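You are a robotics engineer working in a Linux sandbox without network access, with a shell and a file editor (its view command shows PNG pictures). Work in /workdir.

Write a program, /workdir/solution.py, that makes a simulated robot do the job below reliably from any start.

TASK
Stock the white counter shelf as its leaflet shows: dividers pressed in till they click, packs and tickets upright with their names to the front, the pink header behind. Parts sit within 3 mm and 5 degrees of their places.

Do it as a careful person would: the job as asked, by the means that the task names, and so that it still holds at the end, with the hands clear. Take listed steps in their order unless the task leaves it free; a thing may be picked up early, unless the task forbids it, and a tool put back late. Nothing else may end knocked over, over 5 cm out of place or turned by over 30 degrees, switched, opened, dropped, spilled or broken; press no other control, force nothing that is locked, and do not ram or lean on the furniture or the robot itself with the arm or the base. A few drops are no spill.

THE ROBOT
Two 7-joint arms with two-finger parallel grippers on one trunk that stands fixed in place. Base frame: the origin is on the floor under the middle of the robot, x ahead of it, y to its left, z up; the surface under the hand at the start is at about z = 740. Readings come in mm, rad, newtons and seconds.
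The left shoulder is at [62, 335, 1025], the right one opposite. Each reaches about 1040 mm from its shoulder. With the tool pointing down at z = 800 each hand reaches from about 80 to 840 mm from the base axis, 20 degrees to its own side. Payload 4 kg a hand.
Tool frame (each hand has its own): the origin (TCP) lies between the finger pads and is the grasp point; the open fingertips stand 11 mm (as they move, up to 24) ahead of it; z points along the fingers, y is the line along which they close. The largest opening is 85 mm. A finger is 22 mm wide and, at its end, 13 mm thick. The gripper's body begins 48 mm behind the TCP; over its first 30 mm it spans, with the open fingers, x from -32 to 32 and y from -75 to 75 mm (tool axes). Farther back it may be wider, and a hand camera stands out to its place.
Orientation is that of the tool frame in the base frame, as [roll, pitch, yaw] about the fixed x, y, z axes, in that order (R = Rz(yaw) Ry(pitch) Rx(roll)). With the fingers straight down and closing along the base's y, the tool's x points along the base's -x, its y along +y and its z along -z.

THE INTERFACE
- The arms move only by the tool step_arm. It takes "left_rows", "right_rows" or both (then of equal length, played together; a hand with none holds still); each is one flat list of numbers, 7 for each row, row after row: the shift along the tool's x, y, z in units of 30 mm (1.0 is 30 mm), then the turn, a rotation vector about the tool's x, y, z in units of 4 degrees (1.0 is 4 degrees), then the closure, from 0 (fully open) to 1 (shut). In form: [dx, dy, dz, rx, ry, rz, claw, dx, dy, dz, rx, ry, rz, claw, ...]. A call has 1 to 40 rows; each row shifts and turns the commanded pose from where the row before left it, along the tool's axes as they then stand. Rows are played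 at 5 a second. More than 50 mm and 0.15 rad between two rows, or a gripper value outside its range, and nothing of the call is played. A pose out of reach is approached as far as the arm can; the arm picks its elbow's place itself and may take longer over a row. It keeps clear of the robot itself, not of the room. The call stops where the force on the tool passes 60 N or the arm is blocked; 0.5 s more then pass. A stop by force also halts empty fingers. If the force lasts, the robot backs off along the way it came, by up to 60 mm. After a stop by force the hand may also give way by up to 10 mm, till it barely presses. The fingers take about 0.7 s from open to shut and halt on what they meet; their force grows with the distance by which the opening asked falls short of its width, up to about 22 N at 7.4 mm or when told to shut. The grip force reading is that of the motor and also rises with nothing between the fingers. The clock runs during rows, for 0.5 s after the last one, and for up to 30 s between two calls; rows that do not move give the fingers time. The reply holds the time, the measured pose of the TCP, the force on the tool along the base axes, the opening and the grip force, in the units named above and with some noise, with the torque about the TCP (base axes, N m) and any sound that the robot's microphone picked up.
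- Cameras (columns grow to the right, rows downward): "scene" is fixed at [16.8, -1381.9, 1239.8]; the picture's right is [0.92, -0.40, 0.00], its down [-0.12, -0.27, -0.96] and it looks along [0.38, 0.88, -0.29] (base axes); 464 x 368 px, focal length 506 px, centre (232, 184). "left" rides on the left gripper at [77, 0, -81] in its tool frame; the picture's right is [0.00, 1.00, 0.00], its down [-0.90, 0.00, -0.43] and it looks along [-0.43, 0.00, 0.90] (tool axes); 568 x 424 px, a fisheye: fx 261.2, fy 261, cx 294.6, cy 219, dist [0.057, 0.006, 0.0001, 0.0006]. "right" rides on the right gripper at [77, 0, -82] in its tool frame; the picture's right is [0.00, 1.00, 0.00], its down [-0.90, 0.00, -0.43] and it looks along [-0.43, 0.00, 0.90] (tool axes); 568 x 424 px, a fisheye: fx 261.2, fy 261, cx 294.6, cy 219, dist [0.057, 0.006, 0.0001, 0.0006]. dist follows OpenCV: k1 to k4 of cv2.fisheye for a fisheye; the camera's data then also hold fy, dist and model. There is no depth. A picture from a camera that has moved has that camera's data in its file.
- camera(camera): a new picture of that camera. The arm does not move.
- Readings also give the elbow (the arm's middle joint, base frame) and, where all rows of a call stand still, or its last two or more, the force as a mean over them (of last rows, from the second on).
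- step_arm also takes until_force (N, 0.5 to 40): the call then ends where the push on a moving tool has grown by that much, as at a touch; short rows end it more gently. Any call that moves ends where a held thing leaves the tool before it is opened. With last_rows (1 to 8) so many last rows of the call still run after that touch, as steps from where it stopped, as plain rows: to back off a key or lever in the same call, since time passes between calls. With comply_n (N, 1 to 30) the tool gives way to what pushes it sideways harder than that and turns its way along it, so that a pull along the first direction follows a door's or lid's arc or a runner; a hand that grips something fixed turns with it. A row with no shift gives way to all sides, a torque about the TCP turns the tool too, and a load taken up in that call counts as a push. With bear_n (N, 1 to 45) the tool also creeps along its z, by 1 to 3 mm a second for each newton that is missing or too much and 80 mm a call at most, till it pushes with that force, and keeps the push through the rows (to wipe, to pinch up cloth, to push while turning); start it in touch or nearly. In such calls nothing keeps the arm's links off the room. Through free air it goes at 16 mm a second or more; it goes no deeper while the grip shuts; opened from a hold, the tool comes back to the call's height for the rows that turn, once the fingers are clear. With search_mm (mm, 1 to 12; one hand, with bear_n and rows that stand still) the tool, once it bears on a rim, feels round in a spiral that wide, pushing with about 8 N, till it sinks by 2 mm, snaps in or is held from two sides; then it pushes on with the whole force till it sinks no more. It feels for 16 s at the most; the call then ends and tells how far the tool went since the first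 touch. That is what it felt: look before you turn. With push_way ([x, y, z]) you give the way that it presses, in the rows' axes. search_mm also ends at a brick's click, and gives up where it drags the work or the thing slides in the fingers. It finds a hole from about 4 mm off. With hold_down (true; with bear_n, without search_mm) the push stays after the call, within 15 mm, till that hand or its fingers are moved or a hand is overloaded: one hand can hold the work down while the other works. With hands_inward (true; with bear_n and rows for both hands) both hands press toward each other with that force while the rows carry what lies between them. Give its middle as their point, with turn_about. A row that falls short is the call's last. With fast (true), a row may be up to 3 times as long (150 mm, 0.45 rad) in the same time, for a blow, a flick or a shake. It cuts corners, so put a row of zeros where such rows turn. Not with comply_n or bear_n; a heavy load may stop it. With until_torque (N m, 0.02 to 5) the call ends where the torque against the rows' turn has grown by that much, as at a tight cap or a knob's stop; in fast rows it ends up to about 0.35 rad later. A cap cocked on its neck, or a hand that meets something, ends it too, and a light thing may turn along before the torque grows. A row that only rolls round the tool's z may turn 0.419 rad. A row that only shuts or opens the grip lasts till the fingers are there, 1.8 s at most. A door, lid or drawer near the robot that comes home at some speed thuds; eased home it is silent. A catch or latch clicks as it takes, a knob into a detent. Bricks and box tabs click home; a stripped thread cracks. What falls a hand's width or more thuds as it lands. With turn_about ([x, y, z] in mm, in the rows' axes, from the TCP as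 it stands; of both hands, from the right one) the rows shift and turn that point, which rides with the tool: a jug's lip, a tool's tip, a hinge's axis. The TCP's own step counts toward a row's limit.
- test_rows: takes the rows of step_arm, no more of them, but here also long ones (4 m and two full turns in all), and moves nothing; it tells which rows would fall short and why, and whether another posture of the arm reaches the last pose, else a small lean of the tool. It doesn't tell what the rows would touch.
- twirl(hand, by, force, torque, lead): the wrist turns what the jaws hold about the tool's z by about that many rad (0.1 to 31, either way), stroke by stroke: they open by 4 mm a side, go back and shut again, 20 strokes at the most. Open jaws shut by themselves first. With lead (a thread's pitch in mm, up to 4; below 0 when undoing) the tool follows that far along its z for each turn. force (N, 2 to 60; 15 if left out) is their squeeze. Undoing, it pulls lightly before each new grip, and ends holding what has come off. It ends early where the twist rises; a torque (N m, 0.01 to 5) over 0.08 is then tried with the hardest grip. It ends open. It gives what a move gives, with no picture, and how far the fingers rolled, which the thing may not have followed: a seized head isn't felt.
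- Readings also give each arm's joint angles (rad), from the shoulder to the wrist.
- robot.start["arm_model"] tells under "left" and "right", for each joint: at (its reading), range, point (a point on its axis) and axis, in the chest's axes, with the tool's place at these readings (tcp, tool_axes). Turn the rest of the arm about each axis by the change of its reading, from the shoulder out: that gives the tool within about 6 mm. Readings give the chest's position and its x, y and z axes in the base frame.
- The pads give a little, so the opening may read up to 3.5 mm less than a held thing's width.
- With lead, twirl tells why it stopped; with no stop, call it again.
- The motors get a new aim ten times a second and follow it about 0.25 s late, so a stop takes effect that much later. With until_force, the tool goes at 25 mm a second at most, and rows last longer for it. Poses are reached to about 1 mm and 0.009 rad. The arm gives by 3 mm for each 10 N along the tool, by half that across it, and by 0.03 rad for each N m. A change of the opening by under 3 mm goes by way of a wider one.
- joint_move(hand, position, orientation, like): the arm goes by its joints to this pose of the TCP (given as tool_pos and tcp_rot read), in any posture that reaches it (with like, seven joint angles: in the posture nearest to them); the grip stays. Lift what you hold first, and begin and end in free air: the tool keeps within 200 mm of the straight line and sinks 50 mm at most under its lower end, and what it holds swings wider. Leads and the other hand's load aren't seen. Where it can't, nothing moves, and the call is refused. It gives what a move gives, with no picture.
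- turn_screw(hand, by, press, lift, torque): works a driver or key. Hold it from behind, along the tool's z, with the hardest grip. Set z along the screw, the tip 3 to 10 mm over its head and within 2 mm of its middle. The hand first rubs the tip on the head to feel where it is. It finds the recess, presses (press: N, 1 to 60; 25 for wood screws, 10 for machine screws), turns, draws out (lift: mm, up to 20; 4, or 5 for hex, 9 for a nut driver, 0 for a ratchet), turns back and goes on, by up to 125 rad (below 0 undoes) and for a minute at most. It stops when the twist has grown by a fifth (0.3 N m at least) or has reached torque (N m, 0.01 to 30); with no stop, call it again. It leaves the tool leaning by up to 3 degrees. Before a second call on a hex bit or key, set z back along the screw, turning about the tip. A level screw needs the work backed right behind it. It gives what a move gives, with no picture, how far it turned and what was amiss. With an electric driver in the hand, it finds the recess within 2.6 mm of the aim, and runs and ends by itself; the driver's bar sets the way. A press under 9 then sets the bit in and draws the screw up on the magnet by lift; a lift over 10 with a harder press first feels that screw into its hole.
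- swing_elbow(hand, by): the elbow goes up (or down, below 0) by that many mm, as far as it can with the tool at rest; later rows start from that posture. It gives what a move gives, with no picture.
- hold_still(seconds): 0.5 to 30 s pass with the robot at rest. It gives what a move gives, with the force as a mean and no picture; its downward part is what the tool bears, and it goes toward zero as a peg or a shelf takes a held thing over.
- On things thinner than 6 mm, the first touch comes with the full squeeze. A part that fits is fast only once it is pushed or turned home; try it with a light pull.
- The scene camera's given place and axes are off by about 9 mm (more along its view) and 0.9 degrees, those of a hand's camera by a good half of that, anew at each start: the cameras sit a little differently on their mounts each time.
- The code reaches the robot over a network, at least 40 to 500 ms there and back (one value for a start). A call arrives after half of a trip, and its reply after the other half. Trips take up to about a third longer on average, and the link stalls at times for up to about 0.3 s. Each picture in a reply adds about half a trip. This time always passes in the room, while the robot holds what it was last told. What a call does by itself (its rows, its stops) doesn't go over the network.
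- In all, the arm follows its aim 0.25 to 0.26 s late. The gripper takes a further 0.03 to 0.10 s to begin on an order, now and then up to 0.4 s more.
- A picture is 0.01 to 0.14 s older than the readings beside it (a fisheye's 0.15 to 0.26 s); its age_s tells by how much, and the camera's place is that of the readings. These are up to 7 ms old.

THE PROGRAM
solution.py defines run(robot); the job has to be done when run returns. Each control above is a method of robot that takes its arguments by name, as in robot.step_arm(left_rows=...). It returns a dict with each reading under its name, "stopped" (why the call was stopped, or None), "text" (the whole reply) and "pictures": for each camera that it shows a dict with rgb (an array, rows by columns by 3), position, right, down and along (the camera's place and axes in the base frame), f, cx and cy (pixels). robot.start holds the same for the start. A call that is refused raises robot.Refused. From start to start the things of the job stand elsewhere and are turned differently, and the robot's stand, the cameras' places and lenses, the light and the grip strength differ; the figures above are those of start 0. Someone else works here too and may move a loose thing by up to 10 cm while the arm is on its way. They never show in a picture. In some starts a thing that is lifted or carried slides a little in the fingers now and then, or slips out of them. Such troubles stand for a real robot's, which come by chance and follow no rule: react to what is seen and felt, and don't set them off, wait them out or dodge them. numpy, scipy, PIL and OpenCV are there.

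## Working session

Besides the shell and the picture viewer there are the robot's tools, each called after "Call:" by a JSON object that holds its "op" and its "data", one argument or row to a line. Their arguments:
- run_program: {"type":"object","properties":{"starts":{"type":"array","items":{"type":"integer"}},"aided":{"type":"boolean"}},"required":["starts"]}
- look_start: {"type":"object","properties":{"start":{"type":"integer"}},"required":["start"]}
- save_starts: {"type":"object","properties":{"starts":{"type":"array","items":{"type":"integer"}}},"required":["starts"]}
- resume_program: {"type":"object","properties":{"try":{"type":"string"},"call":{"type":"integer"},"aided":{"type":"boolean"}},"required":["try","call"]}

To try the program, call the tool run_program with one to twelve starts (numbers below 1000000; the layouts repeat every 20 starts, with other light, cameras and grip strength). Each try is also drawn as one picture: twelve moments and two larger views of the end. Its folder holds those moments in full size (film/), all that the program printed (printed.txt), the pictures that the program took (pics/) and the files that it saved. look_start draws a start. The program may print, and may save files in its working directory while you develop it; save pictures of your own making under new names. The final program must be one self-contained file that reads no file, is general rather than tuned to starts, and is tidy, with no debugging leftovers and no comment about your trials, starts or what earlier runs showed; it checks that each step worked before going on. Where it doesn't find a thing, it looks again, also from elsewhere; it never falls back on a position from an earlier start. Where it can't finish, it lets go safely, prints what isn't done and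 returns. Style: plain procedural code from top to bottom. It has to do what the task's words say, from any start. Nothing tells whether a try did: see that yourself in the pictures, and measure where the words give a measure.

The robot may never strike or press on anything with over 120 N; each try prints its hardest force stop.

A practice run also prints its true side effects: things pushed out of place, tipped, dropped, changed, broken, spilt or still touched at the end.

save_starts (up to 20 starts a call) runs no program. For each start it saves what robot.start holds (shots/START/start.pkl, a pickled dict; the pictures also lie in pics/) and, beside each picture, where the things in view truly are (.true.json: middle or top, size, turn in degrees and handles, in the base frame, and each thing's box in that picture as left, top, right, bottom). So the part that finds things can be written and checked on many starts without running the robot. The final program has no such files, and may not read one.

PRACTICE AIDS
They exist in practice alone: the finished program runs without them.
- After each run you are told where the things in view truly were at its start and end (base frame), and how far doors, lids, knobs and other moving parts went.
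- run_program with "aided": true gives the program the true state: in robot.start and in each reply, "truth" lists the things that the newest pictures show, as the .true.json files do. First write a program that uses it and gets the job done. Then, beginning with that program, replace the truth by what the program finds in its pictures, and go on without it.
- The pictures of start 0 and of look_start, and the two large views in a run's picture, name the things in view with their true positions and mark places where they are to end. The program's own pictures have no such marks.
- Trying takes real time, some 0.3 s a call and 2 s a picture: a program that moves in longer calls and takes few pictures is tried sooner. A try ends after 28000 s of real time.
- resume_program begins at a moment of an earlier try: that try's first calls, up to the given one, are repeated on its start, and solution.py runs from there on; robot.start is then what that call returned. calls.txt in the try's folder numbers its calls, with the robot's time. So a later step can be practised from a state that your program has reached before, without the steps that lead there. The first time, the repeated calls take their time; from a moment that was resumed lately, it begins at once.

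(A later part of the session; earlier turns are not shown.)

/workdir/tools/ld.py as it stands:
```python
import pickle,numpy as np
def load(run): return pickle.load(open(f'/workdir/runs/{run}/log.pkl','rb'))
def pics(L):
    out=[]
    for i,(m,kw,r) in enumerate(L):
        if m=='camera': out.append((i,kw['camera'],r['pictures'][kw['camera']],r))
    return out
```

```bash
cd /workdir && python - <<'E'
import sys;sys.path.insert(0,'/workdir/tools')
from ld import *
L=load('013_start7')
prev=None
for i,(m,kw,r) in enumerate(L):
    if 'until_force' in kw:
        print(i,kw['until_force'],len(kw['right_rows'])//7,'F0',prev['right_ft_force'],'F',r['right_ft_force'],r['right_wrist_torque'],'dz %.1f'%(r['right_tool_pos'][2]-prev['right_tool_pos'][2]),(r['stopped'] or '')[8:18])
    if 'right_tool_pos' in r: prev=r
print(L[360][2]['text'][:400])
E
```

```text
102 5 15 F0 [-0.3, 0.5, -0.2] F [0.0, -0.3, 0.0] [0.01, 0.0, 0.0] dz -39.8 
112 3.5 14 F0 [-4.8, -0.4, -0.2] F [-4.8, -0.3, 1.3] [-0.01, 0.17, -0.04] dz -0.4 in row 3 (
120 3.5 14 F0 [-11.9, -0.4, 1.8] F [-1.2, -0.8, -0.6] [0.0, 0.06, 0.02] dz -0.2 in row 2 (
127 3.5 14 F0 [-0.4, -0.1, -0.4] F [0.0, 0.3, 0.8] [0.05, -0.05, 0.03] dz -10.9 in row 14 
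128 3.5 4 F0 [0.0, 0.3, 0.8] F [0.4, -0.2, -0.7] [0.02, 0.01, 0.01] dz -1.1 
129 3.5 7 F0 [0.4, -0.2, -0.7] F [-0.5, 0.2, 0.2] [0.01, -0.02, -0.01] dz -1.8 in row 5 (
130 3.5 6 F0 [-0.5, 0.2, 0.2] F [1.5, 2.0, 0.4] [0.08, -0.03, 0.08] dz -0.5 in row 5 (
138 3.5 13 F0 [-7.4, -0.7, 1.6] F [-1.6, -0.1, 0.2] [-0.01, 0.03, -0.04] dz -2.8 in row 5 (
139 3.5 11 F0 [-1.6, -0.1, 0.2] F [-2.3, 0.7, 0.8] [0.07, 0.06, 0.01] dz -5.6 in row 9 (
140 3.5 5 F0 [-2.3, 0.7, 0.8] F [-2.2, 0.8, 0.5] [0.07, 0.02, 0.03] dz 0.0 in row 2 (
148 3.5 13 F0 [-6.4, -0.5, -1.1] F [-0.8, 0.4, -1.3] [0.01, 0.05, 0.01] dz -0.2 in row 3 (
156 3.5 13 F0 [-11.9, 1.0, 0.6] F [-1.5, 0.7, -0.2] [0.01, 0.07, 0.0] dz -0.6 in row 4 (
164 3.5 14 F0 [-0.7, 0.7, -0.4] F [-0.1, -0.3, 0.8] [0.0, 0.02, -0.03] dz -3.3 in row 5 (
165 3.5 10 F0 [-0.1, -0.3, 0.8] F [0.8, 0.2, -0.1] [0.0, 0.01, 0.05] dz -0.1 in row 4 (
173 3.5 14 F0 [1.0, 0.3, 0.1] F [1.6, -0.4, 0.0] [0.03, -0.13, 0.02] dz -5.5 in row 10 
174 3.5 8 F0 [1.6, -0.4, 0.0] F [2.4, 0.5, -1.3] [-0.01, -0.17, -0.01] dz -1.6 in row 4 (
175 3.5 7 F0 [2.4, 0.5, -1.3] F [2.1, -0.1, -0.8] [0.01, -0.05, 0.01] dz -1.5 in row 7 (
176 3.5 5 F0 [2.1, -0.1, -0.8] F [0.3, -0.1, 0.9] [0.03, -0.07, 0.01] dz 0.0 in row 3 (
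184 3.5 14 F0 [-0.3, 0.5, -0.1] F [-0.7, -0.4, 1.5] [0.0, 0.05, -0.01] dz -3.3 in row 8 (
185 3.5 11 F0 [-0.7, -0.4, 1.5] F [0.6, 0.6, 0.6] [-0.01, 0.05, -0.02] dz -0.5 in row 4 (
205 5 15 F0 [-0.8, 0.1, 0.0] F [-0.1, -0.3, 0.0] [-0.01, -0.02, -0.01] dz -41.3 
215 3.5 14 F0 [0.4, -0.4, -0.9] F [0.0, 0.2, -0.5] [0.05, 0.05, 0.02] dz -14.1 in row 14 
216 3.5 3 F0 [0.0, 0.2, -0.5] F [-0.8, -0.4, 0.7] [0.01, 0.03, -0.01] dz 2.3 
217 3.5 8 F0 [-0.8, -0.4, 0.7] F [-0.4, 0.4, 0.0] [0.01, 0.0, 0.0] dz -7.0 
218 16 11 F0 [-0.4, 0.4, 0.0] F [-3.8, -0.3, -0.1] [0.01, 0.13, -0.02] dz -9.8 Traceback (most recent call last):
  File "<stdin>", line 7, in <module>
KeyError: 'right_rows'
```

```bash
cd /workdir && tail -60 runs/011_start0/solution.py | head -5; grep -n "def run" -A45 runs/011_start0/solution.py | head -70; for s in 0 3 4 8 10; do echo == $s; cat runs/011_start$s/notes.txt | cut -c1-200 | head -24; done
```

```text
    for t in todo:
        n=t['name']
        if 'divider' in n: g,w=shift(0,0,48)@turn('z',-90)@DOWN,24
        elif 'pack' in n: g,w=shift(0,0,(78,66)[k%2])@DOWN,62; k+=1
        elif 'ticket' in n: g,w=shift(0,0,36)@turn('z',90)@DOWN,64
136:def run(r):
137-    begin(r); h='right'
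138-    T=r.start['truth']
139-    def pose(t,z=None): return shift(t['centre'][0],t['centre'][1],t['foot_top_z'][0])@turn('z',t['yaw'])
140-    move('left',pointing_down(330,430,1020,45))
141-    sh=[t for t in T if 'shelf' in t['name']][0]['centre']
142-    todo=[t for t in T if 'divider' in t['name']]+[t for t in T if 'pack' in t['name'] and t['centre'][1]<-250]+[t for t in T if 'ticket' in t['name'] and t['centre'][1]<100][:2]+[t for t in T if 'header' in t['name']]
143-    k=0
144-    for t in todo:
145-        n=t['name']
146-        if 'divider' in n: g,w=shift(0,0,48)@turn('z',-90)@DOWN,24
147-        elif 'pack' in n: g,w=shift(0,0,(78,66)[k%2])@DOWN,62; k+=1
148-        elif 'ticket' in n: g,w=shift(0,0,36)@turn('z',90)@DOWN,64
149-        else: g,w=shift(0,0,56)@DOWN,24
150-        G=pose(t)@g
151-        if not -250<wrist_yaw(h,G)<5: g=g@turn('z',180); G=pose(t)@g
152-        asked_opening[h]=w
153-        move(h,shift(z=130)@G); robot.camera(camera=h)
154-        c=[q for q in _LOG[-1][2]['truth'] if q['name']==n]
155-        if not c: continue
156-        t2=min(c,key=lambda q:norm(np.subtract(q['centre'],t['centre'])))
157-        if norm(np.subtract(t2['centre'],t['centre']))>2: note('MOVED',t,t2)
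158-        if t2['tilt']>2: continue
159-        G=pose(t2)@g
160-        move(h,shift(z=130)@G,G); set_opening(h,0); note('PICK',n,np.round(g[2,3]),opening(h))
161-        def st(tag):
162-            c=[q for q in reading['truth'] if q['name']==n]
163-            if not c: return
164-            q=min(c,key=lambda q:norm(np.subtract(q['centre'],tool(h)[:3,3])))
165-            p=apply(inv(tool(h)),q['centre']); note('  ',tag,reading['t'],np.round(p,1),q['tilt'],round(opening(h),1))
166-        st('grip')
167-        A=shift(z=130)@G; B=A.copy(); B[:2,3]=(t2['centre'][0]+30,t2['centre'][1]*0.3-60)
168-        ok=True
169-        for tag,P in (('lift',A),('carry',B),('wait',B),('back',A),('down',shift(z=14)@G)):
170-            ok=move(h,P); st(tag)
171-            if not ok: break
172-        if ok: move(h,G,speed=3,until_force=3); set_opening(h,w); move(h,A)
173-
174-
175-# ---- development recorder (not part of the final program) ----
176-import pickle as _pickle, traceback as _tb, builtins as _b
177-_LOG = []
178-_TXT = []
179-def note(*a):
180-    _TXT.append('[%d] ' % (len(_LOG) - 1) + ' '.join(str(np.round(x, 2).tolist()) if isinstance(x, (np.ndarray, float, np.floating)) else str(x) for x in a))
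181-class _Rec:
--
197:def run(robot):
198-    try:
199-        _run(_Rec(robot))
200-    except Exception:
201-        _TXT.append(_tb.format_exc()); print(_tb.format_exc()[-700:])
202-    finally:
203-        _pickle.dump(_LOG, open('log.pkl', 'wb')); open('notes.txt', 'w').write('\n'.join(_TXT) + '\n')
== 0
[5] PICK lane divider 48.0 3.2
[5]    grip 15.2 [-0.2, 0.1, 20.5] 0 3.2
[6]    lift 17.9 [0.2, 0.0, 20.6] 0 3.2
[7]    carry 20.2 [0.6, -0.5, 21.0] 0 3.2
[8]    wait 21.4 [-0.1, -0.7, 20.2] 0 3.2
[9]    back 23.9 [-0.1, -0.4, 20.8] 0 3.2
[10]    down 26.5 [0.3, 0.2, 20.1] 0 3.2
[17] PICK lane divider 48.0 3.4
[17]    grip 39.6 [-0.7, 0.1, 21.5] 0 3.4
[18]    lift 42.2 [-0.9, 0.2, 21.3] 0 3.4
[19]    carry 44.8 [-0.8, 0.2, 21.1] 0 3.4
[20]    wait 46.0 [-0.9, -0.4, 21.8] 0 3.4
[21]    back 48.6 [-0.6, -0.5, 21.3] 0 3.4
[22]    down 51.2 [-0.2, 0.4, 21.3] 0 3.4
[23]    >> stopped in row 7 (right hand): the force on the tool changed by as much as was asked; the commanded pose now lies on the row's line, as far along as the tool got []
[29] PICK white travel pack 78.0 43.3
[29]    grip 64.7 [-0.7, -0.4, 41.7] 0 43.3
[30]    lift 67.3 [-0.7, -0.2, 41.9] 1 43.3
[31]    carry 70.6 [-1.1, -0.3, 41.3] 1 43.3
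[32]    wait 71.8 [-0.6, -0.4, 41.8] 0 43.3
[33]    back 75.0 [-0.8, 0.5, 41.6] 0 43.3
[34]    down 77.6 [-0.2, 0.2, 41.9] 0 43.3
[41] PICK yellow travel pack 66.0 43.4
[41]    grip 92.4 [0.0, 0.1, 32.7] 0 43.4
== 3
[5] PICK lane divider 48.0 3.3
[5]    grip 15.0 [-1.0, -0.1, 21.6] 0 3.3
[6]    lift 17.6 [-0.6, -0.0, 21.6] 0 3.3
[7]    carry 20.1 [-0.8, -0.4, 21.5] 0 3.3
[8]    wait 21.3 [-1.3, 0.1, 21.7] 0 3.3
[9]    back 23.8 [-1.0, 0.5, 22.1] 1 3.3
[10]    down 26.4 [-1.2, 0.4, 21.7] 0 3.3
[11]    >> stopped in row 7 (right hand): the force on the tool changed by as much as was asked; the commanded pose now lies on the row's line, as far along as the tool got []
[17] PICK lane divider 48.0 3.1
[17]    grip 40.2 [-0.4, -0.2, 23.1] 0 3.1
[18]    lift 42.9 [0.0, 0.1, 23.4] 0 3.1
[19]    carry 45.6 [-0.4, 0.3, 23.6] 0 3.1
[20]    wait 46.8 [0.0, 0.5, 22.5] 0 3.1
[21]    back 49.5 [0.3, -0.4, 23.0] 0 3.1
[22]    down 52.2 [-0.1, 0.1, 23.2] 0 3.1
[23]    >> stopped in row 7 (right hand): the force on the tool changed by as much as was asked; the commanded pose now lies on the row's line, as far along as the tool got []
[29] PICK white travel pack 78.0 43.6
[29]    grip 67.4 [0.5, -0.1, 42.8] 0 43.6
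[30]    lift 70.0 [0.7, 0.1, 43.4] 0 43.6
[31]    carry 73.4 [0.5, -0.3, 48.9] 1 43.6
[32]    wait 74.7 [0.6, 0.1, 49.4] 1 43.6
[33]    back 77.9 [1.1, 0.3, 48.8] 0 43.6
[34]    down 80.6 [0.2, 0.4, 49.1] 1 43.6
[35]    >> stopped in row 5 (right hand): the force on the tool changed by as much as was asked; the commanded pose now lies on the row's line, as far along as the tool got []
== 4
[5] PICK lane divider 48.0 3.3
[5]    grip 15.3 [0.6, -0.4, 22.3] 0 3.3
[6]    lift 18.1 [-0.1, 0.1, 21.8] 0 3.3
[7]    carry 20.2 [0.7, -0.1, 22.3] 0 3.3
[8]    wait 21.6 [-0.2, -0.6, 22.2] 0 3.3
[9]    back 23.8 [-0.4, 0.4, 22.0] 0 3.3
[10]    down 26.5 [0.7, -0.1, 21.7] 0 3.3
[11]    >> stopped in row 7 (right hand): the force on the tool changed by as much as was asked; the commanded pose now lies on the row's line, as far along as the tool got []
[17] PICK lane divider 48.0 3.0
[17]    grip 40.6 [-0.0, -0.2, 22.1] 0 3.0
[18]    lift 43.4 [0.3, 0.1, 21.8] 0 3.0
[19]    carry 46.1 [0.1, 0.4, 22.6] 0 3.0
[20]    wait 47.5 [-0.4, 0.1, 22.4] 1 3.0
[21]    back 50.3 [-0.0, -0.3, 21.7] 0 3.0
[22]    down 53.1 [0.5, -0.3, 21.6] 0 3.0
[23]    >> stopped in row 7 (right hand): the force on the tool changed by as much as was asked; the commanded pose now lies on the row's line, as far along as the tool got []
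[29] PICK white travel pack 78.0 43.7
[29]    grip 68.0 [0.1, 0.3, 42.9] 0 43.7
[30]    lift 70.8 [-0.3, -0.1, 43.0] 0 43.7
[31]    carry 74.0 [0.2, -0.1, 43.6] 0 43.7
[32]    wait 75.3 [-0.6, 0.1, 43.6] 0 43.7
[33]    back 78.5 [0.4, -0.4, 43.6] 0 43.7
[34]    down 81.3 [0.3, 0.1, 42.8] 0 43.7
[35]    >> stopped in row 7 (right hand): the force on the tool changed by as much as was asked; the commanded pose now lies on the row's line, as far along as the tool got []
== 8
[5] PICK lane divider 48.0 3.3
[5]    grip 15.3 [-0.1, 0.3, 21.7] 0 3.3
[6]    >> stopped in row 8 (right hand): the held thing left the tool; the commanded pose is now the measured one []
[6]    lift 17.6 [-0.8, 0.0, 143.6] 0 0.0
[10] PICK lane divider 48.0 3.3
[10]    grip 25.4 [1.0, 0.2, 21.7] 0 3.3
[11]    >> None ['heard: thud']
[11]    lift 28.2 [1.2, 14.9, 154.1] 33 0.0
[12]    >> stopped in row 1 (right hand): the held thing left the tool; the commanded pose is now the measured one []
[12]    carry 29.2 [-7.3, -57.7, 151.8] 0 0.0
[16] PICK white travel pack 78.0 43.4
[16]    grip 39.3 [1.4, -0.5, 43.3] 0 43.4
[17]    lift 42.0 [1.6, 0.3, 44.1] 0 43.4
[18]    carry 45.2 [1.6, 0.1, 43.7] 0 43.4
[19]    wait 46.5 [1.2, 0.1, 44.0] 0 43.4
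[20]    back 49.7 [1.3, 0.0, 44.0] 0 43.4
[21]    down 52.7 [1.3, -0.5, 43.9] 0 43.4
[22]    >> stopped in row 7 (right hand): the force on the tool changed by as much as was asked; the commanded pose now lies on the row's line, as far along as the tool got []
[28] PICK yellow travel pack 66.0 43.0
[28]    grip 67.5 [0.3, 0.0, 29.4] 0 43.0
[29]    >> stopped in row 10 (right hand): the held thing left the tool; the commanded pose is now the measured one ['heard: thud']
[29]    lift 70.5 [-0.3, 2.7, 159.8] 0 0.4
[33] PICK blue travel pack 78.0 24.6
[33]    grip 84.2 [-41.6, -25.7, 39.8] 35 24.6
== 10
[5] PICK lane divider 48.0 3.2
[5]    grip 14.1 [0.8, -0.1, 22.0] 0 3.2
[6]    >> stopped in row 8 (right hand): the held thing left the tool; the commanded pose is now the measured one []
[6]    lift 16.2 [1.7, 1.0, 144.2] 0 0.0
[10] PICK lane divider 48.0 2.9
[10]    grip 23.1 [0.9, 0.4, 22.8] 0 2.9
[11]    lift 25.7 [1.3, 0.3, 23.2] 0 2.9
[12]    carry 28.3 [0.4, 0.2, 22.5] 1 2.9
[13]    wait 29.4 [1.0, 0.1, 23.3] 1 2.9
[14]    back 32.0 [0.9, 0.2, 22.7] 0 2.9
[15]    >> None ['heard: thud']
[15]    down 34.6 [-0.7, 1.5, 48.7] 1 0.1
[16]    >> stopped in row 2 (right hand): the force on the tool changed by as much as was asked; the commanded pose now lies on the row's line, as far along as the tool got []
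[22] PICK white travel pack 78.0 43.6
[22]    grip 48.7 [1.2, -0.2, 42.2] 0 43.6
[23]    lift 51.3 [1.0, -0.3, 42.1] 0 43.6
[24]    carry 54.3 [0.3, 0.4, 42.7] 1 43.6
[25]    wait 55.4 [0.7, -0.3, 42.4] 0 43.6
[26]    back 58.4 [1.1, 0.4, 42.5] 0 43.6
[27]    down 61.0 [0.8, -0.3, 42.5] 0 43.6
[34] PICK yellow travel pack 66.0 42.9
[34]    grip 74.7 [1.8, -0.6, 30.2] 0 42.9
[35]    lift 77.2 [1.9, 0.1, 30.3] 0 42.9
[36]    carry 80.6 [1.9, -0.0, 30.7] 0 42.9
```

```bash
cd /workdir && python - <<'E'
import sys;sys.path.insert(0,'/workdir/tools')
from ld import *
import glob,os
n=0
for d in sorted(glob.glob('/workdir/runs/*')):
    if os.path.exists(d+'/log.pkl'):
        L=load(os.path.basename(d))
        if len(L[0])!=3: continue
        seen=set()
        for i,(m,kw,r) in enumerate(L):
            if m=='test_rows':
                k=r.get('text','')[:30]
                if k not in seen and n<6: print(os.path.basename(d),i,{a:b for a,b in r.items() if a not in('truth','pictures')}); seen.add(k); n+=1
L=load('013_start7')
print(L[0][2]['arm_model']['right'])
import json,collections
c=collections.Counter()
for s in range(60):
    for f in glob.glob(f'/workdir/shots/{s}/**/*.true.json',recursive=True):
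        T=json.load(open(f)); T=T if isinstance(T,list) else T.get('things',T)
        for t in T:
            if 'ticket' in t['name'] or 'header' in t['name']: c[t['name'].split()[-1],t['yaw']]+=1
print(c)
E
```

```text
008_start14 41 {'stopped': None, 'text': 'left hand would fall short: row 1 (row 1: joint 4 at its end (1 is at the shoulder); short by 140.0 mm and 0.0 rad; no clear posture reaches the last pose from here)', 'left hand would fall short': 'row 1 (row 1: joint 4 at its end (1 is at the shoulder); short by 140.0 mm and 0.0 rad; no clear posture reaches the last pose from here)'}
008_start14 42 {'stopped': None, 'text': 'every row is in reach', 'every row is in reach': ''}
008_start15 41 {'stopped': None, 'text': 'left hand would fall short: row 1 (row 1: joint 4 at its end (1 is at the shoulder); short by 135.0 mm and 0.0 rad; no clear posture reaches the last pose from here)', 'left hand would fall short': 'row 1 (row 1: joint 4 at its end (1 is at the shoulder); short by 135.0 mm and 0.0 rad; no clear posture reaches the last pose from here)'}
008_start15 42 {'stopped': None, 'text': 'every row is in reach', 'every row is in reach': ''}
008_start22 41 {'stopped': None, 'text': 'left hand would fall short: row 1 (row 1: joint 4 at its end (1 is at the shoulder); short by 134.0 mm and 0.0 rad; no clear posture reaches the last pose from here)', 'left hand would fall short': 'row 1 (row 1: joint 4 at its end (1 is at the shoulder); short by 134.0 mm and 0.0 rad; no clear posture reaches the last pose from here)'}
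008_start22 42 {'stopped': None, 'text': 'every row is in reach', 'every row is in reach': ''}
{'at': [-0.25901, 0.54192, -0.89832, 1.4296, 0.42429, 1.37131, 2.48954], 'range': [[-3.05433, 3.05433], [-2.19911, 2.19911], [-3.05433, 3.05433], [0.03491, 2.53073], [-3.05433, 3.05433], [-2.04204, 2.04204], [-3.05433, 3.05433]], 'point': [[60.0, -330.0, -128.4], [58.6, -335.2, 0.0], [161.9, -369.1, 180.2], [263.7, -392.0, 363.0], [423.0, -263.1, 324.4], [505.4, -200.0, 303.5], [505.4, -199.8, 136.0]], 'axis': [[0.0, 0.0, 1.0], [0.2561, 0.9667, 0.0], [-0.4986, 0.1321, -0.8567], [-0.4883, 0.7738, 0.4035], [-0.7792, -0.5948, 0.1976], [-0.6067, 0.7949, -0.0001], [-0.0005, -0.0003, 1.0]], 'slides': [False, False, False, False, False, False, False], 'tcp': [505.5, -199.7, -6.0], 'tool_axes': [[-1.0, 0.0002, -0.0005], [0.0002, 1.0, 0.0003], [0.0005, 0.0003, -1.0]]}
Counter({('ticket', -90.0): 720, ('board', -90.0): 180})
```

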